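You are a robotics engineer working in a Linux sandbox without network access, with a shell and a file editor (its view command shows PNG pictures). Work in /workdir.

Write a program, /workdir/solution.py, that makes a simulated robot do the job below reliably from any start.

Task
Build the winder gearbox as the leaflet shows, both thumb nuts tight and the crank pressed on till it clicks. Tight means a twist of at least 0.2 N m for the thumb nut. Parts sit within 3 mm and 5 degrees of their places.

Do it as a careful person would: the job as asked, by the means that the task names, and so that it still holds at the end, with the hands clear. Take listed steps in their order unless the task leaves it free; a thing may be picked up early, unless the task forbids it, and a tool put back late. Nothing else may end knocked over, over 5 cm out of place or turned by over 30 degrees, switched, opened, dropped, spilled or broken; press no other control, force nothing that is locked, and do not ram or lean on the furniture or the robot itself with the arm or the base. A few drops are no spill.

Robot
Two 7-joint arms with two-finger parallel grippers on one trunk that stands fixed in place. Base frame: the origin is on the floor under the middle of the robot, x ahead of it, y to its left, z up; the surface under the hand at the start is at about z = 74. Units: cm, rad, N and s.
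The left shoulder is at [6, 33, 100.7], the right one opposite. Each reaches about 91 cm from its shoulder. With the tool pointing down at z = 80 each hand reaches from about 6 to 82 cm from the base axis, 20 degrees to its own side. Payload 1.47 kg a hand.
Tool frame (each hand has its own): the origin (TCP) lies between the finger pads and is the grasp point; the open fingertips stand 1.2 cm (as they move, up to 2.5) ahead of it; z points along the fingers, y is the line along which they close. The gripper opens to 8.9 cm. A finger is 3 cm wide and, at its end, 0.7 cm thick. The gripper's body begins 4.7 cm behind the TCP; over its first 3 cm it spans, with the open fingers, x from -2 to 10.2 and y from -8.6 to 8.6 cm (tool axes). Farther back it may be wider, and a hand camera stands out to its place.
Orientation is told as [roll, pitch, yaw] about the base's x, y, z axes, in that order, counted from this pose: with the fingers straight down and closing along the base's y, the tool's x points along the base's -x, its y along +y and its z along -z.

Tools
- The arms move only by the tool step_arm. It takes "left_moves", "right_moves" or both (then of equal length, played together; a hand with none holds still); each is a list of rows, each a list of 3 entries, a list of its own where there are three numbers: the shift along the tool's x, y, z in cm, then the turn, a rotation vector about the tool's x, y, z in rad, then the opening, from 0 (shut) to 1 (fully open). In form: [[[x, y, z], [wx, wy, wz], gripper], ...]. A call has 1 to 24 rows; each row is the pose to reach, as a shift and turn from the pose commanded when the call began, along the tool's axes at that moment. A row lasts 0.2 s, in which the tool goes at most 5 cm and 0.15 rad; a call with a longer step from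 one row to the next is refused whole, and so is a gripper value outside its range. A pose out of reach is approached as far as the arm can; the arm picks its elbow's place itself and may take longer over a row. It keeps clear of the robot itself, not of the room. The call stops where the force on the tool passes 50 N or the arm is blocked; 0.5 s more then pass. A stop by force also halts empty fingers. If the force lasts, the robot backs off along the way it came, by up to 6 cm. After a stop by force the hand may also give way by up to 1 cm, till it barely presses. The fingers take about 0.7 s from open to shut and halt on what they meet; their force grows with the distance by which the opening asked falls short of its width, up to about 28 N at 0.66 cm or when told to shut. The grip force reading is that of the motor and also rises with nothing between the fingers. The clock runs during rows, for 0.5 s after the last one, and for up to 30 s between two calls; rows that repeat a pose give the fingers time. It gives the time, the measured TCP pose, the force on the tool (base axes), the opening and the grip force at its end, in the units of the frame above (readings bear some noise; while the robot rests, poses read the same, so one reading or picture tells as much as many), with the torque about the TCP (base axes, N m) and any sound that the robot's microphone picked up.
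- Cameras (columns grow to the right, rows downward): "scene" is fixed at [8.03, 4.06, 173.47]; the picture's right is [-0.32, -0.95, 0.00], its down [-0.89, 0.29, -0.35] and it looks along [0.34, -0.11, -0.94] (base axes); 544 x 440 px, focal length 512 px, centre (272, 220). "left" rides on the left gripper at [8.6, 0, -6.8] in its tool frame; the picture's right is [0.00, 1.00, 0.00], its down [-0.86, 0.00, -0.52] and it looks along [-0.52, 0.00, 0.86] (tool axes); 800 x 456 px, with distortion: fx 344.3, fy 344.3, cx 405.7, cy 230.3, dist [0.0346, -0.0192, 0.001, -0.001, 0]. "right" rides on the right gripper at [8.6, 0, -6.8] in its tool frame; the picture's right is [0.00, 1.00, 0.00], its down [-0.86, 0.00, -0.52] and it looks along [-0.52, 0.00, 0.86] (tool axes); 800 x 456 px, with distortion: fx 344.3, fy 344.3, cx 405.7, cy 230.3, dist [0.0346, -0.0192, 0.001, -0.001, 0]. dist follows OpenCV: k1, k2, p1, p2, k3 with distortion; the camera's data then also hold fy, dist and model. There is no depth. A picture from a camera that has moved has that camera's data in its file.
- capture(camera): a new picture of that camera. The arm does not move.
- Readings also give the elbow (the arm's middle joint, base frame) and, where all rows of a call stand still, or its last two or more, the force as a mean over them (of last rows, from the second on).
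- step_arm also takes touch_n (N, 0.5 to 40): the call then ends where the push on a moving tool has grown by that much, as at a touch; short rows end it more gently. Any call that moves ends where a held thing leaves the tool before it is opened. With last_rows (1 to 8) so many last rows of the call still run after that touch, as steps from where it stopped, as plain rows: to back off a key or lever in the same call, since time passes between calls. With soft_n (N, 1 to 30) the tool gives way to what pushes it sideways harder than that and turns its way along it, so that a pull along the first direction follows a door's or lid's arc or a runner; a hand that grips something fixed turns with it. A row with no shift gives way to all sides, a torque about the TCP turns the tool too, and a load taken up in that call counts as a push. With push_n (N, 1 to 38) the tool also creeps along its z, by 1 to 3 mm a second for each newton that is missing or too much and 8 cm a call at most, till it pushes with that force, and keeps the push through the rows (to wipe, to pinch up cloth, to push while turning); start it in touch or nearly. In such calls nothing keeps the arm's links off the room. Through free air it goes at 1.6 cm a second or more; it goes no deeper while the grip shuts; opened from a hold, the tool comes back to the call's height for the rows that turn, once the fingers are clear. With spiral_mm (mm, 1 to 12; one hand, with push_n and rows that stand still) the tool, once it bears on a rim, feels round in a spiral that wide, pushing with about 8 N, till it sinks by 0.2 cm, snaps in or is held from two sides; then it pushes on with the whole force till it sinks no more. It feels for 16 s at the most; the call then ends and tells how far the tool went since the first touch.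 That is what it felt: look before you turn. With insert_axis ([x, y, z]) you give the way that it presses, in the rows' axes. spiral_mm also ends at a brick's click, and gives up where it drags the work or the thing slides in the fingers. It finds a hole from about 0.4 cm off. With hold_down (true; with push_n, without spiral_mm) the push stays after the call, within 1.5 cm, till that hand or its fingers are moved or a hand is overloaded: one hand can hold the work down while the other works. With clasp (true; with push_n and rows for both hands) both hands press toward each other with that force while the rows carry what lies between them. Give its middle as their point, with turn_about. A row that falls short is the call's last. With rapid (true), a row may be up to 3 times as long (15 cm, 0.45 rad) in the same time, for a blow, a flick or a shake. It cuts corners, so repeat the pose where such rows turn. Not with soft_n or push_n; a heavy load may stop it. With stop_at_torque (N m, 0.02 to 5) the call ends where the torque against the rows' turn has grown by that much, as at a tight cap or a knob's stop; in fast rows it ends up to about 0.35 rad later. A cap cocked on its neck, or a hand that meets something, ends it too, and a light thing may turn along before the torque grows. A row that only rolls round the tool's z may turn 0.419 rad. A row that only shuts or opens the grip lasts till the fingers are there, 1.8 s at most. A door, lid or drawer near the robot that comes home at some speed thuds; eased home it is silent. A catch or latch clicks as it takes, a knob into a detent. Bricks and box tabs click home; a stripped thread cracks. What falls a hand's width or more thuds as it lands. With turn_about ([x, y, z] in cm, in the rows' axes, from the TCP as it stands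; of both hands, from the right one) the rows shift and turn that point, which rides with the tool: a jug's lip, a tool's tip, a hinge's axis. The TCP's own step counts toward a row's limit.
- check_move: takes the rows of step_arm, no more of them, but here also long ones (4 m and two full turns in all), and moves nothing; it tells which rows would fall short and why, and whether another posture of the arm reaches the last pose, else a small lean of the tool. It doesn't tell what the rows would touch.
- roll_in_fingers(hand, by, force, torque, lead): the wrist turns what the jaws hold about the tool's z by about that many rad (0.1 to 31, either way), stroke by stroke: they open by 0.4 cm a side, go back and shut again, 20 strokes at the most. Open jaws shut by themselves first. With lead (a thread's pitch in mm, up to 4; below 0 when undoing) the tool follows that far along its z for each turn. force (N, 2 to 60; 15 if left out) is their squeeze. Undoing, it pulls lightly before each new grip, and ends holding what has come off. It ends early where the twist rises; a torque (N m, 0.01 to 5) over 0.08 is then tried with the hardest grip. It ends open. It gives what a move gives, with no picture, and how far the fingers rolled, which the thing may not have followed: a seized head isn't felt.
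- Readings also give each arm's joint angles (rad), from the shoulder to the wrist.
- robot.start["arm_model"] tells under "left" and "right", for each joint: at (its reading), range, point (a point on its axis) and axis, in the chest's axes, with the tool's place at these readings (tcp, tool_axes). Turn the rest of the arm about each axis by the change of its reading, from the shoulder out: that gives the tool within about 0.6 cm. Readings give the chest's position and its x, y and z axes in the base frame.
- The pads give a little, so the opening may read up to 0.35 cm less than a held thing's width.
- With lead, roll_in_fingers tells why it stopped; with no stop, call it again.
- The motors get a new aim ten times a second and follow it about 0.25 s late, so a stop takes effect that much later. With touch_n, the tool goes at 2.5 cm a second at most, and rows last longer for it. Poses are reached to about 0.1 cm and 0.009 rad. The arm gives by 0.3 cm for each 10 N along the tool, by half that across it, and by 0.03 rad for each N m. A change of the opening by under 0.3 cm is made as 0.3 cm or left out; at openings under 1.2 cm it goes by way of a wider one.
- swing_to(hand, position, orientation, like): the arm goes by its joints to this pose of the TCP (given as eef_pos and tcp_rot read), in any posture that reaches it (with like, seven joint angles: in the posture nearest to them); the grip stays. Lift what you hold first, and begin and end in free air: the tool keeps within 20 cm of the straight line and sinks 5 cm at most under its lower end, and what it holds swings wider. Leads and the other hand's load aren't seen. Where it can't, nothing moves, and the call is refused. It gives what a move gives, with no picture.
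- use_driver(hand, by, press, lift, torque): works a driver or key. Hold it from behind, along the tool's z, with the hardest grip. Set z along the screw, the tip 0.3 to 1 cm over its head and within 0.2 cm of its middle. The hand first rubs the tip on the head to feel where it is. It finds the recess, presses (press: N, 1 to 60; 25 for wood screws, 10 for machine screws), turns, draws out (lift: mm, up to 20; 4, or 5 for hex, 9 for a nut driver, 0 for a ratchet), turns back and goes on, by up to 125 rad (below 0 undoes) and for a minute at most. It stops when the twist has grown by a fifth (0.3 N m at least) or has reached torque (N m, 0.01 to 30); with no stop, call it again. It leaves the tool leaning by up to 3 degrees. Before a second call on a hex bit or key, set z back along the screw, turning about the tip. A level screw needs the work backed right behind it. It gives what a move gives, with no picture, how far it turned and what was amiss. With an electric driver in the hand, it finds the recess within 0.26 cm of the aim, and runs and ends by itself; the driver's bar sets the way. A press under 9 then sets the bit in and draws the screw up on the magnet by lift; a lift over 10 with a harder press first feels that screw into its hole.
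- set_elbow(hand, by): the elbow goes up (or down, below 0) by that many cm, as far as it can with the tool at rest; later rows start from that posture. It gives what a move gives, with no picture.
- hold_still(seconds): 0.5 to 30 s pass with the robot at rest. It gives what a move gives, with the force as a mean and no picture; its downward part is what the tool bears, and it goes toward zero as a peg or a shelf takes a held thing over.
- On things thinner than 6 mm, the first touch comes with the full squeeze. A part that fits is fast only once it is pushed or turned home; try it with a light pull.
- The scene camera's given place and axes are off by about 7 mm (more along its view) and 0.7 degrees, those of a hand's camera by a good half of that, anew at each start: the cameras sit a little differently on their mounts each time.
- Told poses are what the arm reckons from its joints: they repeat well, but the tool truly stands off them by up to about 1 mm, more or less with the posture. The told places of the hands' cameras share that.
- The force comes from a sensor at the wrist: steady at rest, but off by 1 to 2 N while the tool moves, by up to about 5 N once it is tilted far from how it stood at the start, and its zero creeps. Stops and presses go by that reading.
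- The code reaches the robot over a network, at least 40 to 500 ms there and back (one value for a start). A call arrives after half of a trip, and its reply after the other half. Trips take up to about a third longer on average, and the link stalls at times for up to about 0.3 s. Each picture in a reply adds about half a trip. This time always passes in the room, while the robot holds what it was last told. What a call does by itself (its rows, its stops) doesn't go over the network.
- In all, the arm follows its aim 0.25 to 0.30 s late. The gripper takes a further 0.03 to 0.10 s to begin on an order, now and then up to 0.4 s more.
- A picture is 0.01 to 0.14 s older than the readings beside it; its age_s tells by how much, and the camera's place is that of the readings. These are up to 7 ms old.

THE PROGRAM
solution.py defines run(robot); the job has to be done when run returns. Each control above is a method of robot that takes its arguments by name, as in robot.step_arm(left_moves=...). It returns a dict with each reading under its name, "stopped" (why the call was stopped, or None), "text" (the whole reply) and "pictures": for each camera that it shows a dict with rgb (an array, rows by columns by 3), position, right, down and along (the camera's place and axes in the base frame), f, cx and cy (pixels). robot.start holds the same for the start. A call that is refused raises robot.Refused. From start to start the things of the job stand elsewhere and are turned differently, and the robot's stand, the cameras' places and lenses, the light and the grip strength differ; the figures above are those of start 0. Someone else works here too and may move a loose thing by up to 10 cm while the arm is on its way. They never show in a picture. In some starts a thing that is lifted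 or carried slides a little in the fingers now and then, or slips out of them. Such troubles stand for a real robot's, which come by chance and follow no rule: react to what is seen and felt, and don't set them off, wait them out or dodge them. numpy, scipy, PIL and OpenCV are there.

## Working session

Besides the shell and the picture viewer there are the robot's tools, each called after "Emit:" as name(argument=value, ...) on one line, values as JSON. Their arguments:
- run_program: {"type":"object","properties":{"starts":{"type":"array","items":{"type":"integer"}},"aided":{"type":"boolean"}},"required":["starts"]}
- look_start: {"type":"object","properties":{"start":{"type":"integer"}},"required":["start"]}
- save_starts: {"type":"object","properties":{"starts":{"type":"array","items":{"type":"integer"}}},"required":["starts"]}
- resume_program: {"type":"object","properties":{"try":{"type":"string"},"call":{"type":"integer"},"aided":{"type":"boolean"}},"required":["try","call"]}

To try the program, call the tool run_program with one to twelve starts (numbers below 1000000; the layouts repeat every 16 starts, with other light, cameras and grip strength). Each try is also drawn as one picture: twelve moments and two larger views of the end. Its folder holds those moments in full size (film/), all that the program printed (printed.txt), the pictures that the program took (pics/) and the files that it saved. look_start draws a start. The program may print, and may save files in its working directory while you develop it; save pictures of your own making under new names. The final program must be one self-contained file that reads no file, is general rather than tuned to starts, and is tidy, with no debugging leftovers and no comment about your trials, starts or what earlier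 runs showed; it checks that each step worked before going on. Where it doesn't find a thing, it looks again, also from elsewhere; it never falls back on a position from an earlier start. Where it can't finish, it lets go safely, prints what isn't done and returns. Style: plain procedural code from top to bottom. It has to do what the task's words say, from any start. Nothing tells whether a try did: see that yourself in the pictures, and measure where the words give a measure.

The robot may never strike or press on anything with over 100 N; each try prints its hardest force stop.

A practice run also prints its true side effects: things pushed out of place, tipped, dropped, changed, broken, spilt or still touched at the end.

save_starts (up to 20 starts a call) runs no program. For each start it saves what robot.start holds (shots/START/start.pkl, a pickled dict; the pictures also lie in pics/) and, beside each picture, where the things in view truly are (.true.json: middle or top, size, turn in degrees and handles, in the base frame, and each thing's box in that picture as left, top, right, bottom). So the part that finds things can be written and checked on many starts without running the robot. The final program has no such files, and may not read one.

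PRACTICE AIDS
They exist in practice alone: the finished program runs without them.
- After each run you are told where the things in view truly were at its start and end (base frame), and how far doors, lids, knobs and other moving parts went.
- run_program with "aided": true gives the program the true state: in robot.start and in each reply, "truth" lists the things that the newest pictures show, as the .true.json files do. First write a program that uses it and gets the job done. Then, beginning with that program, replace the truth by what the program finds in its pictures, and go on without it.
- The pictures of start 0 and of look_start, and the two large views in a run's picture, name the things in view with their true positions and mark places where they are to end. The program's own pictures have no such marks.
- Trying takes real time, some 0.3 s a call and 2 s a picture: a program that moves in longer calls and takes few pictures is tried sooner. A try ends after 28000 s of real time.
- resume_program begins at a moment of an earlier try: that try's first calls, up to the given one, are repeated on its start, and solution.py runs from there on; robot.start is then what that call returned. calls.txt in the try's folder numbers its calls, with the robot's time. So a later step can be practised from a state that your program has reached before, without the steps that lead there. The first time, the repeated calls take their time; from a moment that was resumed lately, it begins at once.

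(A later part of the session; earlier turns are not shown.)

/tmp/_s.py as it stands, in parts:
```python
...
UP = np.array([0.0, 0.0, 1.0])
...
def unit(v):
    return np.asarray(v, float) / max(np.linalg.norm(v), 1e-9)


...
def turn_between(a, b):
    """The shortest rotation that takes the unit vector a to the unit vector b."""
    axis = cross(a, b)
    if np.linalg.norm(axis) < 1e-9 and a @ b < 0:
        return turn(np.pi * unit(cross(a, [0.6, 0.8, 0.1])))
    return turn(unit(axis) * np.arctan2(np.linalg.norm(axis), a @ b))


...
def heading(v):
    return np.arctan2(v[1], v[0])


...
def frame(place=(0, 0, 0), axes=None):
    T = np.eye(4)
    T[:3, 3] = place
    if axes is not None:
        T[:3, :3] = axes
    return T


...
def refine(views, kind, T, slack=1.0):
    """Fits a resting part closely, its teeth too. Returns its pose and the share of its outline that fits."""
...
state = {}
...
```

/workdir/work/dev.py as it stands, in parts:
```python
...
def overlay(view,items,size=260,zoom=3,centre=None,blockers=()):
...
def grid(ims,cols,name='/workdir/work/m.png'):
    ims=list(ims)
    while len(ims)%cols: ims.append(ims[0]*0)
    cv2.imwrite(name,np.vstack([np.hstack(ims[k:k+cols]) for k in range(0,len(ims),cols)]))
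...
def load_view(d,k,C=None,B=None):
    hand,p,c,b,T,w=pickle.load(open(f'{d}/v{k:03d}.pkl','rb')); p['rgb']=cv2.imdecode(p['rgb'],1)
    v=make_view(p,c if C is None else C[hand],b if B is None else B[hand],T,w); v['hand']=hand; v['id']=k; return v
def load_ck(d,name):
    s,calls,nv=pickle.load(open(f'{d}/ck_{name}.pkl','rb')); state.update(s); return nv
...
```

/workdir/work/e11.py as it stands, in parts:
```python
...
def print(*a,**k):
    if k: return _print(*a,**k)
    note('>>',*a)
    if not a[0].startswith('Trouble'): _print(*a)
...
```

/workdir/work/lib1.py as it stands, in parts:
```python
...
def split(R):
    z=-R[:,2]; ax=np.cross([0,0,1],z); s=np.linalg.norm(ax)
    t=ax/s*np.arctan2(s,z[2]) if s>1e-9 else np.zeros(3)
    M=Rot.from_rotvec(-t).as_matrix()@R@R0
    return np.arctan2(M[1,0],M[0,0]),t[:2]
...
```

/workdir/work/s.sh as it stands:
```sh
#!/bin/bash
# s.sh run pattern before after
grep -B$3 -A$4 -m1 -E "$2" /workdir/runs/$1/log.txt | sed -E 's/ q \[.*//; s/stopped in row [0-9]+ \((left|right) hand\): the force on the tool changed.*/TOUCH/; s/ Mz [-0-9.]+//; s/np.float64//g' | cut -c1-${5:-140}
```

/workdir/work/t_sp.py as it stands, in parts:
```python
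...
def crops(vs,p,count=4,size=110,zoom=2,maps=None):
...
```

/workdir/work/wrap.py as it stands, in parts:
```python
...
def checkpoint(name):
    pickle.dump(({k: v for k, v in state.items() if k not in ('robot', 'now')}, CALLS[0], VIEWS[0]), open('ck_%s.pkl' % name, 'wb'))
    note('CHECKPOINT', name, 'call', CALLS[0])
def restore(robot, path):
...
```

```bash
cd /workdir; for s in 4 7 9 11 12 14; do echo "=== $s"; grep -E "^>>|DEV DROP|CPU|^CHECK" runs/026_start$s/log.txt | sed -E 's/ call [0-9]+//; s/CHECKPOINT/CK/' | grep -v "has slipped out" | uniq -c | cut -c5-130 | tr '\n' ';'; echo; done; ls runs/026_start0 | grep -v "^v[0-9]" | head -30; cat work/dev.py; cat work/t_sp.py | head -50
```

```text
=== 4
  1 CK 0;  1 DEV DROP bearing [ 48.96 -20.11  87.59];  1 CK 1;  1 DEV DROP bearing [ 59.83 -29.88  85.88];  1 CK 2;  1 CK 3;  1 DEV DROP spool pinion [45.4  -5.31 90.8 ];  2 >> Trouble: the hands cannot meet over the spool pinion.;  9 >> Trouble: there is no free place for the spool pinion.;  1 >> Not fitted: spool pinion, double gear, crank gear, spacer, spacer, plate, bearing, bearing, bearing, thumb nut, thumb n;  3 >> Trouble: there is no free place for the spool pinion.;  1 >> The left hand could not be cleared.;  1 CK end;  1 CPU 41.817675344;
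=== 7
  1 CK 0;  1 DEV DROP bearing [ 61.24 -10.04  86.36];  1 CK 1;  1 DEV DROP bearing [ 64.21 -15.65  86.79];  1 CK 2;  1 DEV DROP bearing [ 65.55 -33.3   86.83];  1 CK 3;  1 DEV DROP spool pinion [70.68 -3.11 89.87];  1 CK 4;  1 CK 5;  1 DEV DROP crank gear [63.39 -8.17 91.78];  1 CK 6;  1 DEV DROP spacer [ 59.78 -23.25  88.15];  1 >> Trouble: the fingers met something at the spacer.;  1 CK 7;  1 DEV DROP spacer [50.94 -1.52 89.44];  1 CK 8;  1 DEV DROP plate [51.72  4.85 88.51];  1 CK 9;  1 DEV DROP bearing [51.42  0.67 88.13];  1 CK 10;  6 >> Trouble: no bearing is to be had.;  1 >> Trouble: the bearing is not where it was.;  5 >> Trouble: no bearing is to be had.;  1 >> Not fitted: bearing, bearing, thumb nut, thumb nut, crank.;  1 CK end;  1 CPU 272.491419658;
=== 9
  1 CK 0;  1 DEV DROP bearing [ 45.05 -12.74  85.68];  1 CK 1;  1 DEV DROP bearing [59.83 -9.62 86.42];  1 CK 2;  1 DEV DROP bearing [48.11 -6.25 86.91];  1 CK 3;  1 DEV DROP spool pinion [49.93 -7.82 89.81];  1 CK 4;  1 DEV DROP double gear [43.77 -6.28 90.05];  1 CK 5;  1 DEV DROP crank gear [60.77 29.44 90.14];  1 CK 6;  1 DEV DROP spacer [ 50.82 -13.73  89.41];  1 >> Trouble: the fingers met 0.0 cm where the spacer has 1.6.;  1 CK 7;  1 >> Trouble: the spacer is not where it was.;  1 DEV DROP spacer [49.12  1.03 88.99];  1 CK 8;  1 DEV DROP plate [46.03 -7.27 87.01];  1 >> Trouble: no plate is to be had.;  1 CK 9;  1 DEV DROP bearing [46.88 -8.65 86.44];  1 CK 10;  1 DEV DROP bearing [38.32 -7.98 85.27];  1 CK 11;  8 >> Trouble: no bearing is to be had.;  2 >> Trouble: the bearing is not where it was.;  2 >> Trouble: no bearing is to be had.;  1 >> Not fitted: bearing, thumb nut, thumb nut, crank.;  1 CK end;  1 CPU 151.176991414;
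=== 11
  1 CK 0;  1 DEV DROP bearing [ 60.97 -10.67  87.15];  1 CK 1;  1 CK 2;  1 DEV DROP bearing [61.72 -3.46 87.29];  6 >> Trouble: the bearing does not go in.;  1 >> Trouble: the right hand was stopped on its way.;  3 >> Trouble: the bearing does not go in.;  1 >> Not fitted: bearing, spool pinion, double gear, crank gear, spacer, spacer, plate, bearing, bearing, bearing, thumb nut;  1 CK end;  1 CPU 43.358323917;
=== 12
  1 CK 0;  1 DEV DROP bearing [54.82 -6.52 85.43];  1 CK 1;  1 CK 2;  1 DEV DROP bearing [ 63.87 -19.19  85.85];  1 CK 3;  1 CK 4;  1 DEV DROP double gear [66.36  7.87 91.02];  1 CK 5;  1 DEV DROP crank gear [65.35 15.84 90.51];  1 CK 6;  1 DEV DROP spacer [53.49 10.97 88.39];  1 CK 7;  1 DEV DROP spacer [62.7   6.74 88.6 ];  1 >> Trouble: the fingers met something at the spacer.;  1 CK 8;  1 DEV DROP plate [55.27  2.67 86.48];  1 CK 9;  1 DEV DROP bearing [ 61.85 -10.63  87.08]; 11 >> Trouble: the bearing does not go in.;  1 >> Not fitted: bearing, bearing, bearing, thumb nut, thumb nut, crank.;  1 CK end;  1 CPU 125.849345451;
=== 14
  1 CK 0;  1 DEV DROP bearing [ 44.83 -20.53  86.23];  1 CK 1;  1 DEV DROP bearing [ 42.33 -14.35  85.9 ];  1 CK 2;  1 CK 3;  1 DEV DROP spool pinion [54.09  4.1  89.05];  1 CK 4;  1 DEV DROP double gear [62.21  4.48 90.38];  1 CK 5;  1 DEV DROP crank gear [40.1  12.99 92.95];  1 CK 6;  1 CK 7;  1 DEV DROP spacer [47.15 15.92 87.38];  1 CK 8;  1 DEV DROP plate [43.02 -0.96 85.59];  1 CK 9;  1 DEV DROP bearing [ 47.07 -23.69  86.77];  1 CK 10;  1 CK 11;  1 DEV DROP bearing [ 45.83 -40.01  81.38];  1 CK 12;  1 DEV DROP thumb nut [ 45.9  -26.77  86.75];  1 CK 13;  1 DEV DROP thumb nut [ 45.77 -11.86  87.74]; 11 >> Trouble: the thumb nut has missed its stud.;  1 >> Not fitted: thumb nut, crank.;  1 CK end;  1 CPU 86.026792931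;
calls.txt
ck_0.pkl
ck_1.pkl
ck_2.pkl
ck_3.pkl
ck_4.pkl
ck_5.pkl
ck_6.pkl
ck_7.pkl
ck_end.pkl
film
film.png
log.txt
pics
printed.txt
solution.py
import glob,pickle,json,time
for _f in sorted(glob.glob('/workdir/src/*.py')): exec(compile(open(_f).read(),_f,'exec'),globals())
np.set_printoptions(precision=3,suppress=True,linewidth=200)
def corr(c): return frame(c[:3],turn(c[3:]))
def pkl_view(f,hand,c):
    d=pickle.load(open(f,'rb')); l=d['last']
    tool=frame(l[hand+'_eef_pos'],Rotation.from_euler('xyz',l[hand+'_tcp_rot']).as_matrix()@FINGERS_DOWN)
    return make_view(d['pic'],corr(c),1,tool,l[hand+'_grip_width'])
def overlay(view,items,size=260,zoom=3,centre=None,blockers=()):
    hid=hidden_mask(view,blockers); ms=[match_outline(view,k,T,hid,2)+[T] for k,T in items]
    if centre is None: 
        k,T=items[0]; centre=project(view,apply(T,np.vstack(PIECES[k]).mean(0) if k in PIECES else np.zeros(3)))
    o=np.array(centre)-size/2
    M=np.array([[zoom,0,-o[0]*zoom],[0,zoom,-o[1]*zoom]])
    im=cv2.warpAffine((view['rgb'][:,:,::-1]**0.8*255).astype(np.uint8),M,(int(size*zoom),int(size*zoom)),flags=cv2.INTER_CUBIC)
    for pts,n,e,f,T in ms:
        px=project(view,apply(T,pts)); ok=f&(np.abs(((px-e)*n).sum(1))<1)
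        for p,k in zip(px,ok): cv2.circle(im,tuple(((p-o)*zoom*8).astype(int)),6,(0,255,0) if k else (255,0,255),-1,cv2.LINE_AA,3)
    return im
def grid(ims,cols,name='/workdir/work/m.png'):
    ims=list(ims)
    while len(ims)%cols: ims.append(ims[0]*0)
    cv2.imwrite(name,np.vstack([np.hstack(ims[k:k+cols]) for k in range(0,len(ims),cols)]))
def survey_views(d):
    return {h:[make_view(p,np.eye(4),1,T,w) for hh,p,T,w in pickle.load(open(d+'/survey.pkl','rb')) if hh==h] for h in HANDS}
NAMES={'ball bearing':'bearing','spacer tube':'spacer','bearing plate':'plate'}
def truth(n):
    out=[]
    for f in glob.glob(f'/workdir/shots/{n%16}/pics/*.true.json'):
        d=json.load(open(f))
        for t in (d if isinstance(d,list) else d['things']):
            k=NAMES.get(t['name'],t['name'])
            if 'centre' in t and not any(k==o[0] and np.linalg.norm(o[1]-t['centre'])<0.3 for o in out): out.append((k,np.array(t['centre']),t.get('tilt'),t.get('yaw')))
    return out
def box_centre(k,T):
    P=np.vstack(BULK[k]); return apply(T,(P.min(0)+P.max(0))/2)
def load_view(d,k,C=None,B=None):
    hand,p,c,b,T,w=pickle.load(open(f'{d}/v{k:03d}.pkl','rb')); p['rgb']=cv2.imdecode(p['rgb'],1)
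    v=make_view(p,c if C is None else C[hand],b if B is None else B[hand],T,w); v['hand']=hand; v['id']=k; return v
def load_ck(d,name):
    s,calls,nv=pickle.load(open(f'{d}/ck_{name}.pkl','rb')); state.update(s); return nv
def all_views(d):
    n=load_ck(d,'survey'); return [load_view(d,k,state['correction'],state['balance']) for k in range(1,n+1)]
exec(open('/workdir/work/dev.py').read())
def views_of(d,ck='0'):
    n=load_ck(d,ck); return [load_view(d,k,state['correction'],state['balance']) for k in range(1,n+1)]
def crops(vs,p,count=4,size=110,zoom=2,maps=None):
    p=np.array(p,float); c=[v for v in vs if in_picture(v,project(v,p),25) and (p-v['pose'][:3,3])@v['pose'][:3,2]>3 and sample(hidden_mask(v),project(v,p)[None])[0,]==0]
    c=sorted(c,key=lambda v:np.linalg.norm(v['pose'][:3,3]-p))[:count]; out=[]
    for v in c:
        o=project(v,p)-size/2; M=np.array([[zoom,0,-o[0]*zoom],[0,zoom,-o[1]*zoom]])
        src=(v['rgb'][:,:,::-1].clip(0,1)**0.8*255).astype(np.uint8) if maps is None else cv2.cvtColor((maps(v).clip(0,1)*255).astype(np.uint8),cv2.COLOR_GRAY2BGR)
        im=cv2.warpAffine(src,M,(size*zoom,size*zoom),flags=cv2.INTER_CUBIC); cv2.putText(im,str(v['id']),(2,14),0,0.5,(0,255,255)); out.append(im)
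    while len(out)<count: out.append(np.zeros((size*zoom,size*zoom,3),np.uint8))
    return out
if __name__=='__main__':
  ims=[]
  for run,ps in (('024_start14',[(46.5,18.1,76),(69.7,-0.35,75.2)]),('024_start12',[(59.8,24.3,76.3),(60.1,12.4,74.6)])):
    vs=views_of('/workdir/runs/'+run)
    for p in ps: ims+=crops(vs,p,3)+crops(vs,p,3,maps=lambda v:patch_map(v,'white'))
    state['parts']=[p for p in state['parts'] if p['kind']!='spacer']
    for T,s in find_parts(vs,'spacer',5,free_place_test()): print(run,box_centre('spacer',T),round(T[2,2],2),round(s,2))
  grid(ims,6)
```

```bash
cd /workdir; work/s.sh 026_start0 "CHECKPOINT 7" 0 60 170 | grep -v "^  view"
```

```text
CHECKPOINT 7 call 299
SEARCH ['spacer']
  #300 544s swin l [33.0, 40.05, 103.99] [0.0, -0.002, -1.569] F [0.0, 0.3, -0.1] w 2.88   
  #301 546s swin r [41.43, -15.21, 87.0] [0.004, 0.002, 1.574] F [0.3, -0.3, -0.2] w 0.0   
  #303 550s swin r [42.54, -26.13, 88.51] [-0.649, -0.059, -3.124] F [1.1, -1.5, -0.1] w 0.0   
  #305 553s swin r [41.49, -15.25, 87.03] [0.0, 0.0, -1.571] F [0.1, -0.3, 0.0] w 0.0   
   candidates spacer [69, 70, 71] [(0.4, 23.0, -23.2, 74.7, 0.0), (0.39, 42.7, 41.2, 75.2, -0.04), (0.34, 50.1, -9.2, 78.7, -0.02)]
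  #307 559s swin r [33.02, -33.0, 104.05] [0.0, 0.001, 1.571] F [0.2, -0.1, 0.3] w 0.0   
  #308 562s swin l [41.61, -15.09, 93.08] [-0.002, 0.0, -1.571] F [0.3, 0.1, -0.1] w 2.88   
  #310 566s swin l [41.6, -15.12, 93.07] [-0.004, 0.0, -3.14] F [0.0, 0.1, -0.1] w 2.88   
  #311 568s swin l [41.47, -15.25, 93.06] [-0.004, -0.002, 1.571] F [0.4, 0.4, -0.1] w 2.88   
  #313 571s swin l [32.79, -3.37, 93.19] [-0.552, -0.365, 0.103] F [-0.1, 0.2, 0.1] w 2.88   
   candidates spacer [69, 70, 71, 72, 73, 74] [(0.57, 68.7, -18.4, 75.1, 0.16), (0.5, 68.1, -12.5, 75.4, 0.05), (0.44, 46.5, -3.9, 81.9, 0.83)]
  #315 577s swin l [43.25, 20.12, 97.4] [-0.147, 0.292, 2.342] F [0.3, 0.1, -0.1] w 2.88   
  #316 580s swin l [32.99, 40.05, 103.99] [-0.001, 0.0, -1.567] F [0.1, 0.2, -0.4] w 2.88   
  #317 581s swin r [41.47, -15.16, 97.01] [0.003, 0.0, 1.576] F [0.2, -0.4, 0.3] w 0.0   
  #319 584s swin r [41.46, -15.22, 97.01] [0.004, -0.002, -3.136] F [0.1, -0.3, 0.1] w 0.0   
  #320 587s swin r [41.46, -15.19, 97.03] [0.003, -0.002, -1.571] F [0.3, 0.0, 0.0] w 0.0   
  #322 589s swin r [28.83, -3.8, 96.49] [-0.472, -0.463, 0.115] F [-0.3, 0.9, 0.9] w 0.0   
   candidates spacer [69, 70, 71, 72, 73, 74, 75, 76, 77] [(0.53, 67.9, -18.9, 74.7, -0.11), (0.52, 67.4, -12.7, 74.9, -0.04), (0.42, 46.4, -4.5, 82.2, -0.01)]
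  #324 595s swin r [40.75, -15.92, 99.12] [0.271, -0.195, -2.407] F [-0.5, 0.5, -0.1] w 0.0   
  #325 597s swin r [47.98, -32.98, 104.04] [-0.004, -0.003, 1.569] F [0.1, -0.4, 0.0] w 0.0   
  #327 601s swin r [41.91, -20.68, 104.46] [-0.002, 0.009, -2.405] F [0.4, -0.3, -0.1] w 0.0   
  #328 604s swin r [32.97, -12.07, 103.97] [0.0, -0.002, -0.096] F [0.1, -0.1, 0.1] w 0.0   
  #330 607s swin r [34.99, -15.02, 104.05] [0.0, 0.0, -1.569] F [0.3, -0.3, 0.1] w 0.0   
  #332 609s swin r [58.0, -15.02, 103.97] [-0.002, 0.004, -1.571] F [0.3, -0.1, -0.1] w 0.0   
  #334 614s swin r [32.99, -33.01, 104.05] [0.0, -0.002, 1.571] F [0.2, 0.0, 0.0] w 0.0   
  #335 616s swin l [41.99, 42.02, 103.95] [-0.003, 0.0, -1.569] F [0.3, 0.3, -0.4] w 2.88   
  #337 619s swin l [61.97, 30.09, 104.07] [-0.002, 0.002, -1.568] F [0.1, 0.1, -0.1] w 2.88   
  #339 622s swin l [48.4, 17.32, 106.24] [0.002, -0.002, 2.409] F [-0.2, 0.4, 0.2] w 2.88   
  #340 626s swin l [32.99, 11.96, 104.05] [0.002, -0.003, 0.105] F [0.0, 0.0, -0.1] w 2.88   
  #342 629s swin l [42.04, 8.0, 103.98] [0.0, 0.0, 1.571] F [-0.1, 0.2, -0.1] w 2.88   
   candidates spacer [78, 79, 80, 81, 82, 83, 84, 85] [(0.91, 25.5, -31.9, 74.9, 0.02), (0.86, 25.5, -31.9, 74.9, 0.02), (0.52, 76.7, 50.0, 74.6, 0.03)]
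PICK spacer [ 27.444 -33.885  74.896] [-0.699  0.715  0.017] -2.368 right hand over (0, 0, 0.2) 0.4 2.34 [0. 0. 0.]
  #344 636s swin l [33.05, 40.01, 103.95] [0.0, -0.004, -1.566] F [0.3, 0.1, 0.0] w 2.88   
  #345 637s step r [33.01, -33.01, 104.06] [0.0, -0.002, 1.573] F [0.3, -0.2, 0.1] w 2.88   
  #346 639s swin r [27.32, -33.73, 87.75] [0.002, -0.002, 2.347] F [0.4, -0.1, -0.2] w 2.88   
   at [ 27.041 -33.475  74.156] [-0.649  0.663  0.374] -2.367
  #348 642s step r [26.88, -33.35, 79.11] [0.002, 0.0, 2.346] F [0.2, -0.2, 0.2] w 2.88   
   at [ 27.143 -33.555  74.481] [-0.654  0.643  0.398] -2.35
  #350 643s step r [27.02, -33.41, 78.44] [0.001, 0.0, 2.363] F [0.2, -0.2, 0.0] w 2.88   
  #351 646s step r [27.03, -33.46, 76.48] [0.001, 0.001, 2.363] F [0.2, -0.1, -0.1] w 2.88 {'touch_n': 3.5} TOUCH
```

View /workdir/runs/026_start0/film.png

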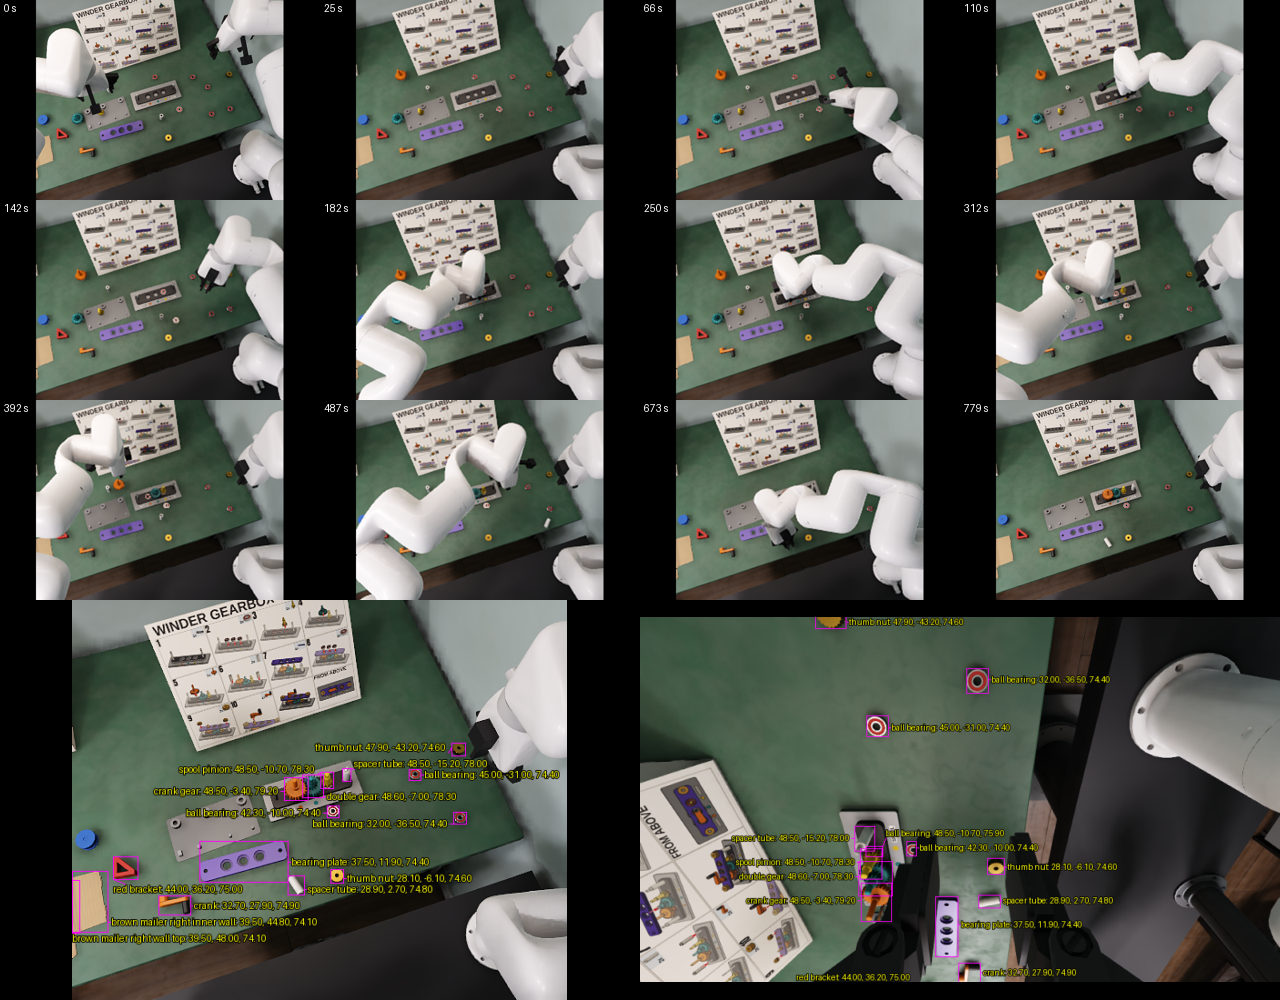

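```bash
cd /workdir; work/s.sh 026_start0 "#351 " 0 62 150 | cut -c1-150; cat > work/t3.py <<'E'
exec(open('/workdir/work/dev.py').read())
d='/workdir/runs/026_start0'; load_ck(d,'7')
T0=frame((27.444,-33.885,74.8),turn_between(UP,unit([-0.699,0.715,0])))
ims=[]
for k in (86,87):
    v=load_view(d,k); T,s=refine([v],'spacer',T0,0.4); print(T[:3,3],T[:3,2],s)
    ims+=[overlay(v,[('spacer',T0)],160,3),overlay(v,[('spacer',T)],160,3)]
grid(ims,4)
E
python3 work/t3.py
```

```text
  #351 646s step r [27.03, -33.46, 76.48] [0.001, 0.001, 2.363] F [0.2, -0.1, -0.1] w 2.88 {'touch_n': 3.5} TOUCH
>> Trouble: the fingers met something at the spacer.
  #352 648s step r [26.99, -33.43, 86.92] [0.0, 0.001, 2.363] F [0.4, -0.5, -0.3] w 2.88   
PICK spacer [ 27.143 -33.555  74.481] [-0.654  0.643  0.398] -2.35 right put down (0, 0, 3.8) 11.9 2.36 [0.175 0.178 0.   ]
  #353 650s step r [26.99, -33.43, 86.89] [0.001, 0.0, 2.363] F [0.4, -0.3, 0.1] w 2.88   
  #354 652s swin r [26.86, -33.22, 88.03] [0.0, -0.249, 2.365] F [0.0, -0.5, -0.5] w 2.88   
  view 88 right
   at [ 26.935 -33.403  74.123] [-0.614  0.643  0.458] -2.377
  #356 653s step r [25.43, -31.8, 80.55] [0.004, -0.248, 2.33] F [0.5, -0.4, -0.8] w 2.88   
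  view 89 right
   at [ 27.108 -33.521  74.56 ] [-0.644  0.634  0.429] -2.352
  #358 654s step r [25.34, -31.76, 79.91] [0.002, -0.246, 2.363] F [0.4, -0.6, -0.3] w 2.88   
  #359 657s step r [24.89, -31.35, 77.59] [0.002, -0.246, 2.363] F [0.5, -0.8, -0.2] w 2.88 {'touch_n': 3.5}  
  #360 658s step r [24.88, -31.36, 77.58] [0.002, -0.246, 2.363] F [0.3, -0.7, -0.2] w 1.6   
  #361 660s step r [24.89, -31.36, 86.29] [0.002, -0.246, 2.363] F [0.9, -0.8, -0.3] w 1.6   
PUT DOWN
  #362 663s swin r [52.78, -10.4, 107.46] [0.005, -0.005, 3.084] F [0.2, 0.1, -0.1] w 1.6   
  #363 665s swin r [30.33, 3.4, 88.32] [-0.002, -0.25, -2.867] F [0.2, -0.4, -0.4] w 1.6   
  #364 666s step r [27.75, 2.64, 80.74] [-0.002, -0.251, -2.869] F [0.5, -0.2, -0.8] w 1.6   
  view 90 right
   held was [3.737 0.    2.155] [-0.981  0.    -0.194] 1.572 tool-aim [-0.11  -0.041  0.034]
     fit spacer 0.34 [3.728 0.024 2.155] [-0.981  0.009 -0.194] 1.563
     fit spacer 0.47 [ 3.123 -0.033  3.237] [-0.886  0.018 -0.463] 1.556
     fit spacer 0.5 [4.027 0.046 1.724] [-0.994  0.003 -0.106] 1.568
     fit spacer 0.41 [3.677 0.036 2.009] [-0.994 -0.002 -0.107] 1.574
     fit spacer 0.5 [ 3.141 -0.033  3.213] [-0.888  0.019 -0.459] 1.554
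     fit spacer 0.27 [3.406 0.042 1.767] [-0.999 -0.002  0.049] 1.573
     fit spacer 0.48 [ 3.106 -0.035  3.261] [-0.881  0.018 -0.472] 1.554
     fit spacer 0.47 [4.16  0.043 1.809] [-0.983  0.007 -0.182] 1.565
     fit spacer 0.49 [4.025 0.047 1.75 ] [-0.994  0.001 -0.114] 1.571
     fit spacer 0.6 [3.961 0.015 2.477] [-0.9    0.012 -0.436] 1.561
     fit spacer 0.32 [3.438 0.041 1.788] [-0.999 -0.001  0.035] 1.572
     fit spacer 0.6 [3.959 0.015 2.482] [-0.899  0.011 -0.437] 1.562
     fit spacer 0.42 [4.368 0.032 2.151] [-0.987  0.003 -0.161] 1.569
     fit spacer 0.57 [4.307 0.039 1.876] [-0.999 -0.003  0.042] 1.573
     fit spacer 0.47 [ 4.226 -0.024  2.958] [-0.92   0.023 -0.392] 1.55
     fit spacer 0.61 [4.085 0.053 1.831] [-0.999 -0.012  0.029] 1.583
     fit spacer 0.37 [ 3.578 -0.096  4.239] [-0.866  0.027 -0.5  ] 1.544
   held now [4.085 0.053 1.831] [-0.999 -0.012  0.029] 1.583
  #366 668s step r [27.98, 2.79, 80.25] [-0.007, -0.472, -2.861] F [0.5, -0.6, -0.8] w 1.6   
  #367 670s step r [28.01, 2.74, 78.75] [-0.005, -0.471, -2.86] F [0.3, -0.4, -1.1] w 1.6 {'touch_n': 3}  
  #368 673s step r [28.04, 2.74, 78.22] [-0.005, -0.471, -2.86] F [0.2, -0.5, -0.7] w 1.6 {'touch_n': 2} TOUCH
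  #369 674s step r [28.04, 2.74, 78.22] [-0.005, -0.471, -2.86] F [0.2, -0.4, -1.0] w 2.95   
  #370 676s step r [29.19, 3.07, 80.48] [-0.005, -0.471, -2.86] F [0.2, -0.6, -1.0] w 2.95   
  #371 677s step r [32.92, 4.05, 88.03] [-0.005, -0.469, -2.861] F [0.4, -0.6, -0.9] w 2.95   
PICK spacer [30.742  3.481 74.723] [-0.871 -0.24   0.429] -1.305 left hand over (0, 0, 0.2) 0.5 -2.87 [0. 0. 0.]
  #372 680s swin r [32.94, -33.04, 104.03] [-0.004, 0.0, 1.565] F [0.2, -0.4, 0.1] w 2.95   
  #373 681s step l [33.04, 39.99, 103.99] [0.0, -0.002, -1.567] F [0.5, 0.2, 0.0] w 2.88   
  #374 683s swin l [30.58, 3.4, 87.66] [-0.005, 0.004, -2.873] F [0.1, 0.2, 0.0] w 2.88   
  view 91 left
   at [30.624  3.496 74.651] [-0.886 -0.239  0.398] -1.309
  #376 684s step l [30.4, 3.44, 81.08] [-0.002, -0.002, -2.872] F [0.3, 0.1, 0.3] w 2.88   
  view 92 left
   at [30.536  3.471 74.453] [-0.888 -0.245  0.39 ] -1.304
  #378 686s step l [30.34, 3.47, 79.85] [-0.002, -0.002, -2.872] F [0.5, 0.1, -0.3] w 2.88   
  #379 690s step l [30.38, 3.39, 76.49] [0.0, -0.002, -2.872] F [0.3, 0.0, 0.0] w 2.88 {'touch_n': 3.5} TOUCH
>> Trouble: the fingers met something at the spacer.
  #380 692s step l [30.34, 3.43, 86.88] [0.002, 0.0, -2.872] F [0.4, 0.2, 0.2] w 2.88   
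PICK spacer [30.536  3.471 74.453] [-0.888 -0.245  0.39 ] -1.304 left put down (0, 0, 3.8) 10.6 -2.87 [0. 0. 0.]
  #381 694s step l [30.36, 3.42, 86.89] [0.0, -0.002, -2.872] F [0.5, 0.1, 0.0] w 2.88   
  #382 695s swin l [27.14, 2.56, 88.35] [0.0, 0.0, -2.872] F [0.4, 0.2, -0.1] w 2.88   
  view 93 left
   at [30.899  3.591 74.572] [-0.883 -0.254  0.395] -1.295
[ 27.365 -33.809  74.545] [-0.698  0.716  0.034] 0.8921568627450981
[ 27.462 -33.905  74.886] [-0.701  0.713  0.   ] 0.9254658385093167
```

View /workdir/work/m.png

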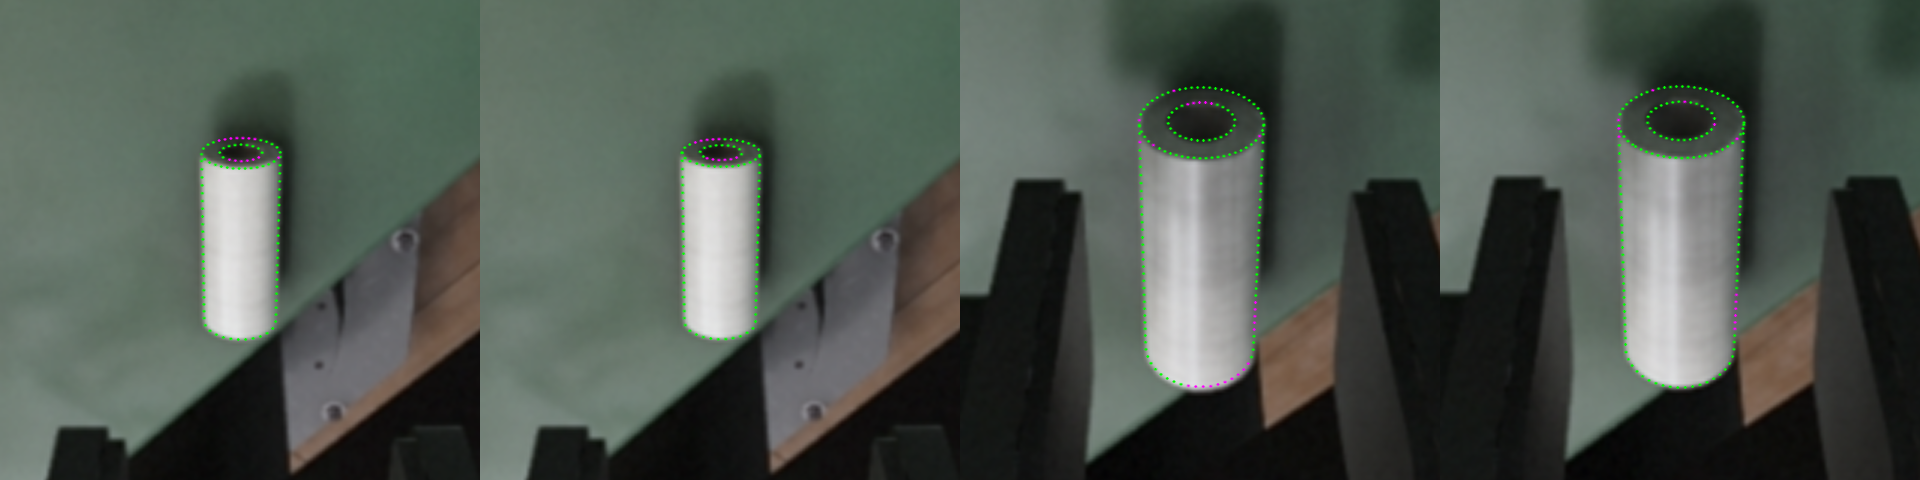

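```bash
cd /workdir; work/s.sh 026_start4 "DEV DROP spool" 0 50 150 | grep -v "^  view" | grep -v "swin" | cut -c1-150; echo; echo ==== 2;  sed -n '/DEV DROP spacer/,$p' runs/026_start2/log.txt | grep -E "candidates|PICK|^>>|   at" | cut -c1-190 | sed -E 's/\[[0-9, ]+\] \[\(/[(/' | head -30
```

```text
DEV DROP spool pinion [45.4  -5.31 90.8 ]
  #152 244s step l [42.29, -5.9, 90.75] [-0.002, -0.002, -1.856] F [0.2, -0.3, -0.1] w 2.41   
  #153 245s step l [42.29, -5.9, 90.75] [-0.002, -0.002, -1.856] F [0.2, -0.2, -0.2] w 0.0   
>> Trouble: the spool pinion has slipped out of the fingers.
SEARCH ['spool pinion']
   candidates spool pinion [38, 39, 40] [(0.83, 48.8, -6.5, 75.6, 0.23), (0.68, 48.8, -6.4, 75.7, 0.22)]
PICK spool pinion [46.226 -5.88  75.077] [ 0.947 -0.229  0.226] 0.818 left hand over (0, 0, 1.1) 4.5 2.9 [0.059 0.243 0.   ]
  #162 261s step l [33.02, 40.01, 104.0] [0.002, 0.002, -1.571] F [0.2, -0.4, -0.3] w 4.01   
   at [46.427 -5.948 75.201] [ 0.94  -0.229  0.251] 0.77
  #165 266s step l [49.07, -6.63, 81.91] [-0.004, -0.25, 2.908] F [0.0, -0.5, -0.2] w 4.01   
   at [46.352 -5.937 75.087] [ 0.943 -0.229  0.24 ] 0.801
  #167 268s step l [48.73, -6.52, 80.9] [-0.002, -0.25, 2.908] F [0.2, -0.3, 0.1] w 4.01   
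  #168 271s step l [47.89, -6.29, 77.05] [-0.004, -0.25, 2.908] F [0.1, -0.3, -0.2] w 4.01 {'touch_n': 3.5}  
  #169 272s step l [47.9, -6.3, 77.06] [-0.004, -0.25, 2.908] F [0.1, -0.3, -0.2] w 2.72   
  #170 274s step l [47.82, -6.22, 85.44] [-0.004, -0.25, 2.908] F [0.1, -0.4, -0.6] w 2.72   
HAND OVER
   held was [-1.011  0.     2.297] [ 0.881  0.    -0.473] -0.71 tool-aim [ 0.061  0.013 -0.014]
     fit spool pinion 0.84 [-1.061  0.017  2.297] [ 0.881 -0.005 -0.473] -0.677
     fit spool pinion 0.84 [-1.163  0.037  2.36 ] [ 0.887 -0.008 -0.462] -1.206
   held now [-1.163  0.037  2.36 ] [ 0.887 -0.008 -0.462] -1.206
>> Trouble: the hands cannot meet over the spool pinion.
  #172 276s step l [47.85, -6.28, 87.38] [-0.004, -0.25, 2.908] F [0.1, -0.5, -0.1] w 2.72   
HAND OVER
   held was [-1.163  0.037  2.36 ] [ 0.887 -0.008 -0.462] -1.206 tool-aim [ 0.079 -0.051 -0.01 ]
     fit spool pinion 0.86 [-1.165  0.034  2.359] [ 0.887 -0.007 -0.461] -1.211
     fit spool pinion 0.87 [-1.173  0.028  2.352] [ 0.888 -0.006 -0.459] -1.214
   held now [-1.173  0.028  2.352] [ 0.888 -0.006 -0.459] -1.214
>> Trouble: the hands cannot meet over the spool pinion.
PUT DOWN
>> Trouble: there is no free place for the spool pinion.
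PUT DOWN
>> Trouble: there is no free place for the spool pinion.
PUT DOWN
>> Trouble: there is no free place for the spool pinion.
PUT DOWN
>> Trouble: there is no free place for the spool pinion.
PUT DOWN
>> Trouble: there is no free place for the spool pinion.

==== 2
>> Trouble: the spacer has slipped out of the fingers.
   candidates spacer [(0.89, 52.6, -3.3, 74.8, 0.0), (0.56, 54.9, 1.1, 74.6, 0.01), (0.53, 62.7, 0.4, 75.0, -0.13)]
>> Trouble: no spacer is to be had.
   candidates spacer [(0.79, 52.6, -3.3, 74.9, 0.04), (0.5, 63.2, -0.2, 75.2, 0.2), (0.48, 50.0, 27.9, 75.4, 0.04)]
>> Trouble: no spacer is to be had.
   candidates spacer [(0.49, 63.2, -0.2, 75.2, 0.21), (0.47, 63.0, 0.2, 74.9, -0.01), (0.45, 90.3, 33.3, 74.9, 0.02)]
   candidates spacer [(0.7, 52.6, -3.2, 74.9, -0.02), (0.5, 91.1, 33.8, 74.7, -0.06), (0.45, 63.0, 0.2, 75.0, -0.14)]
>> Trouble: no spacer is to be had.
   candidates spacer [(0.64, 52.6, -3.3, 74.9, -0.01), (0.51, 63.2, -0.2, 75.1, 0.24), (0.51, 54.8, 14.5, 74.6, 0.05)]
   candidates spacer [(0.63, 52.6, -3.3, 74.9, -0.01), (0.4, 63.0, 0.1, 75.0, -0.06), (0.4, 55.6, 13.0, 74.7, -0.02)]
   candidates spacer [(0.66, 52.6, -3.3, 74.9, -0.01), (0.49, 54.9, 14.7, 74.6, 0.03), (0.47, 62.7, 8.0, 75.0, -0.02)]
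>> Trouble: no spacer is to be had.
   candidates spacer [(0.58, 54.9, 14.8, 74.5, 0.0), (0.57, 52.6, -3.3, 74.9, -0.01), (0.47, 63.0, 0.2, 75.0, -0.16)]
   candidates spacer [(0.57, 52.6, -3.3, 74.8, -0.01), (0.45, 63.0, 0.2, 75.0, -0.13), (0.42, 62.8, 8.2, 74.8, -0.07)]
   candidates spacer [(0.58, 52.6, -3.3, 74.8, -0.01), (0.42, 49.3, 26.8, 75.7, 0.26), (0.38, 62.5, -0.2, 75.0, 0.01)]
   candidates spacer [(0.79, 53.7, -4.4, 74.8, 0.03), (0.5, 62.9, 0.5, 75.1, -0.04), (0.5, 85.6, 40.0, 75.0, 0.01)]
>> Trouble: no spacer is to be had.
   candidates spacer [(0.57, 52.6, -3.3, 74.9, 0.0), (0.48, 33.4, -29.1, 75.3, -0.43), (0.45, 54.5, 12.3, 76.8, 1.0)]
   candidates spacer [(0.58, 52.6, -3.3, 74.9, -0.01), (0.52, 56.7, 36.3, 74.7, 0.02), (0.45, 63.2, -0.2, 75.3, 0.19)]
   candidates spacer [(0.58, 52.6, -3.3, 74.9, 0.0), (0.43, 62.4, 8.4, 76.9, 1.0), (0.4, 55.5, 13.0, 75.7, 0.13)]
   candidates spacer [(0.71, 53.7, -4.4, 74.8, 0.02), (0.51, 85.5, 40.0, 75.1, 0.02), (0.48, 52.6, -3.3, 74.8, -0.17)]
>> Trouble: no spacer is to be had.
   candidates spacer [(0.58, 52.6, -3.3, 74.9, -0.0), (0.49, 54.6, 12.3, 76.8, 1.0), (0.46, 55.2, 14.6, 74.6, 0.04)]
   candidates spacer [(0.59, 52.6, -3.3, 74.9, -0.0), (0.45, 54.5, 12.3, 76.8, 1.0), (0.44, 55.0, 14.7, 74.9, -0.17)]
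   candidates spacer [(0.58, 52.6, -3.3, 74.9, 0.0), (0.5, 55.4, 14.5, 74.8, -0.05), (0.47, 54.9, 12.3, 76.7, 1.0)]
   candidates spacer [(0.6, 53.7, -4.4, 74.9, 0.06), (0.5, 85.5, 39.8, 75.1, 0.02), (0.47, 62.6, 15.8, 75.0, -0.14)]
   candidates spacer [(0.77, 33.4, -38.3, 74.8, 0.12), (0.55, 62.3, -0.2, 75.0, -0.1), (0.52, 54.9, -0.5, 75.0, 0.11)]
PICK spacer [ 33.025 -35.56   74.512] [ 0.147 -0.982  0.119] 0.15 right put down (0, 0, 3.8) 11.9 -1.42 [0. 0. 0.]
>> Trouble: the spacer is not where it was.
   candidates spacer [(0.72, 74.0, -18.4, 75.2, -0.06), (0.48, 50.3, -7.8, 74.9, 0.14), (0.46, 48.7, -16.1, 79.6, -0.04)]
```

```bash
cd /workdir; for s in 6 15; do echo ==== $s;  sed -n '/DEV DROP spacer/,$p' runs/026_start$s/log.txt | grep -E "candidates|PICK|^>>|   at" | sed -E 's/\[[0-9, ]+\] \[\(/[(/' | cut -c1-150 | head -18; done
```

```text
==== 6
>> Trouble: the spacer has slipped out of the fingers.
   candidates spacer [(0.44, 74.6, 23.4, 74.7, -0.2), (0.43, 44.4, -6.3, 76.0, 0.0), (0.4, 73.6, 15.8, 75.0, -0.06)]
   candidates spacer [(0.5, 58.1, 39.0, 74.9, 0.1), (0.47, 64.6, 9.3, 74.5, 0.01), (0.44, 72.0, -10.0, 75.2, 0.06)]
   candidates spacer [(0.5, 58.1, 39.0, 74.9, 0.1), (0.45, 72.4, 7.4, 74.5, -0.0), (0.42, 72.1, -9.8, 75.4, -0.04)]
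   candidates spacer [(0.57, 84.0, 10.5, 74.9, -0.09), (0.52, 66.4, 22.7, 74.6, -0.01), (0.47, 66.4, 22.7, 74.7, 0.03)]
   candidates spacer [(0.6, 71.7, 10.4, 74.8, -0.02), (0.41, 80.7, -25.3, 77.6, -0.05), (0.4, 54.1, -11.4, 75.6, -0.01)]
   candidates spacer [(0.26, 43.2, -45.9, 76.7, 1.0), (0.25, 45.1, 5.5, 75.1, -0.11), (0.23, 51.1, -16.9, 77.6, 0.68)]
   candidates spacer [(0.53, 43.5, -8.7, 76.5, -0.09), (0.0, 54.5, -45.0, 76.8, 1.0)]
   candidates spacer [(0.56, 74.4, 19.9, 74.9, -0.02), (0.47, 79.8, -15.5, 76.8, 0.66), (0.4, 81.1, -5.6, 75.1, -0.06)]
   candidates spacer [(0.47, 73.1, 9.1, 74.7, -0.0), (0.39, 76.3, -39.6, 76.6, 1.0), (0.35, 81.8, -16.7, 75.4, -0.11)]
   candidates spacer [(0.54, 64.0, 9.7, 75.2, -0.08), (0.49, 54.0, 13.3, 74.7, 0.02), (0.49, 86.2, 57.3, 74.7, -0.0)]
   candidates spacer [(0.58, 84.7, 56.7, 75.0, -0.19), (0.51, 66.5, 23.7, 74.6, -0.01), (0.47, 66.2, 21.7, 74.5, -0.04)]
   candidates spacer [(0.49, 53.6, 51.8, 75.0, -0.04), (0.46, 68.4, 49.9, 74.5, -0.05), (0.46, 74.5, 23.9, 75.0, 0.05)]
   candidates spacer [(0.51, 72.1, 7.5, 74.8, -0.03), (0.46, 74.8, 23.4, 75.2, -0.36), (0.42, 73.7, 15.9, 74.9, 0.07)]
   candidates spacer [(0.71, 68.6, 49.2, 75.2, -0.08), (0.45, 64.1, -0.8, 76.7, 1.0), (0.43, 72.2, 8.1, 75.1, -0.06)]
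PICK spacer [65.839 48.959 75.466] [ 0.994  0.075 -0.079] 1.646 left put down (0, 0, 2.0) 16.7 1.65 [0. 0. 0.]
   at [65.951 49.313 75.571] [ 0.993  0.041 -0.114] 1.614
   at [65.88  49.566 74.847] [ 0.99   0.066 -0.128] 1.638
==== 15
>> Trouble: the spacer has slipped out of the fingers.
   candidates spacer [(0.53, 86.6, 17.3, 75.1, 0.09), (0.47, 52.5, -4.2, 74.8, 0.07), (0.45, 38.0, -10.7, 74.6, 0.01)]
   candidates spacer [(0.71, 79.0, -1.5, 75.0, 0.12), (0.56, 85.9, 17.0, 75.1, 0.09), (0.39, 67.4, 9.8, 74.7, -0.19)]
PICK spacer [84.662 15.674 73.998] [ 0. -0.  1.] 0.0 left put down (0, 0, 2.0) 18.0 2.36 [-0.318 -0.318  0.   ]
   at [84.637 15.442 73.963] [ 0. -0.  1.] 0.0
   at [84.598 15.436 73.954] [ 0. -0.  1.] -0.0
PICK spacer [44.  0. 74.] [0. 0. 1.] -1.571 right fit (0, 0, 2.0) 2.5 2.36 [0. 0. 0.]
   at [44.009 -0.081 73.99 ] [-0.  0.  1.] -1.571
   at [44.028 -0.1   74.068] [0. 0. 1.] -1.571
>> Trouble: no spacer is to be had.
   candidates spacer [(0.6, 67.5, 9.0, 74.8, 0.08), (0.44, 61.0, 21.9, 76.8, 1.0), (0.41, 62.3, 38.1, 75.0, 0.0)]
   candidates spacer [(0.82, 79.2, -1.6, 74.7, -0.01), (0.7, 79.2, -1.6, 74.7, -0.02), (0.55, 68.1, 9.2, 74.6, -0.02)]
>> Trouble: no spacer is to be had.
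   candidates spacer [(0.64, 60.0, 11.8, 74.7, -0.19), (0.61, 67.4, 9.0, 74.7, -0.03), (0.47, 60.3, 24.1, 75.1, 0.14)]
   candidates spacer [(0.74, 79.2, -1.7, 74.8, -0.01), (0.68, 79.2, -1.7, 74.8, -0.01), (0.53, 68.1, 9.1, 74.6, -0.02)]
>> Trouble: no spacer is to be had.
   candidates spacer [(0.27, 64.7, -11.6, 78.4, 0.45), (0.25, 68.6, 13.9, 74.8, -0.15)]
   candidates spacer [(0.63, 79.2, -1.7, 74.8, -0.0), (0.49, 67.8, 9.5, 74.8, 0.06), (0.42, 66.3, 1.2, 74.7, -0.02)]
```

```bash
cd /workdir; cat > work/t3.py <<'E'
exec(open('/workdir/work/t_sp.py').read().split("if __name__")[0])
import os
def late_views(d,ck):
    n=load_ck(d,ck); N=len(glob.glob(d+'/v*.pkl')); return [load_view(d,k) for k in range(n+1,min(N,n+40)+1)]
ims=[]
for s,ck,p in ((2,'7',(53.1,-3.8,74.8)),(6,'7',(64.8,1.3,77)),(15,'7',(79.2,-0.9,74.8)),(7,'10',(64.3,-15.7,75.4)),(9,'11',(59.6,-9.6,74.4))):
    d='/workdir/runs/026_start%d'%s; vs=late_views(d,ck); print(s,state['base'][:3,3],heading(state['base'][:3,0]))
    ims+=crops(vs,p,4,220,1)+crops(vs,p,1,330,1)[:0]
grid([cv2.resize(i,(330,330)) for i in ims],4)
E
python3 work/t3.py
```

```text
2 [ 58.523 -17.099  74.   ] -1.5743493968832274
6 [68.631 -6.906 74.   ] -1.5723316003008556
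15 [63.456 -6.987 74.   ] -1.5738167117263644
7 [ 68.423 -11.775  74.   ] -1.568940923484823
9 [53.676 -7.225 74.   ] -1.5657663838323403
```

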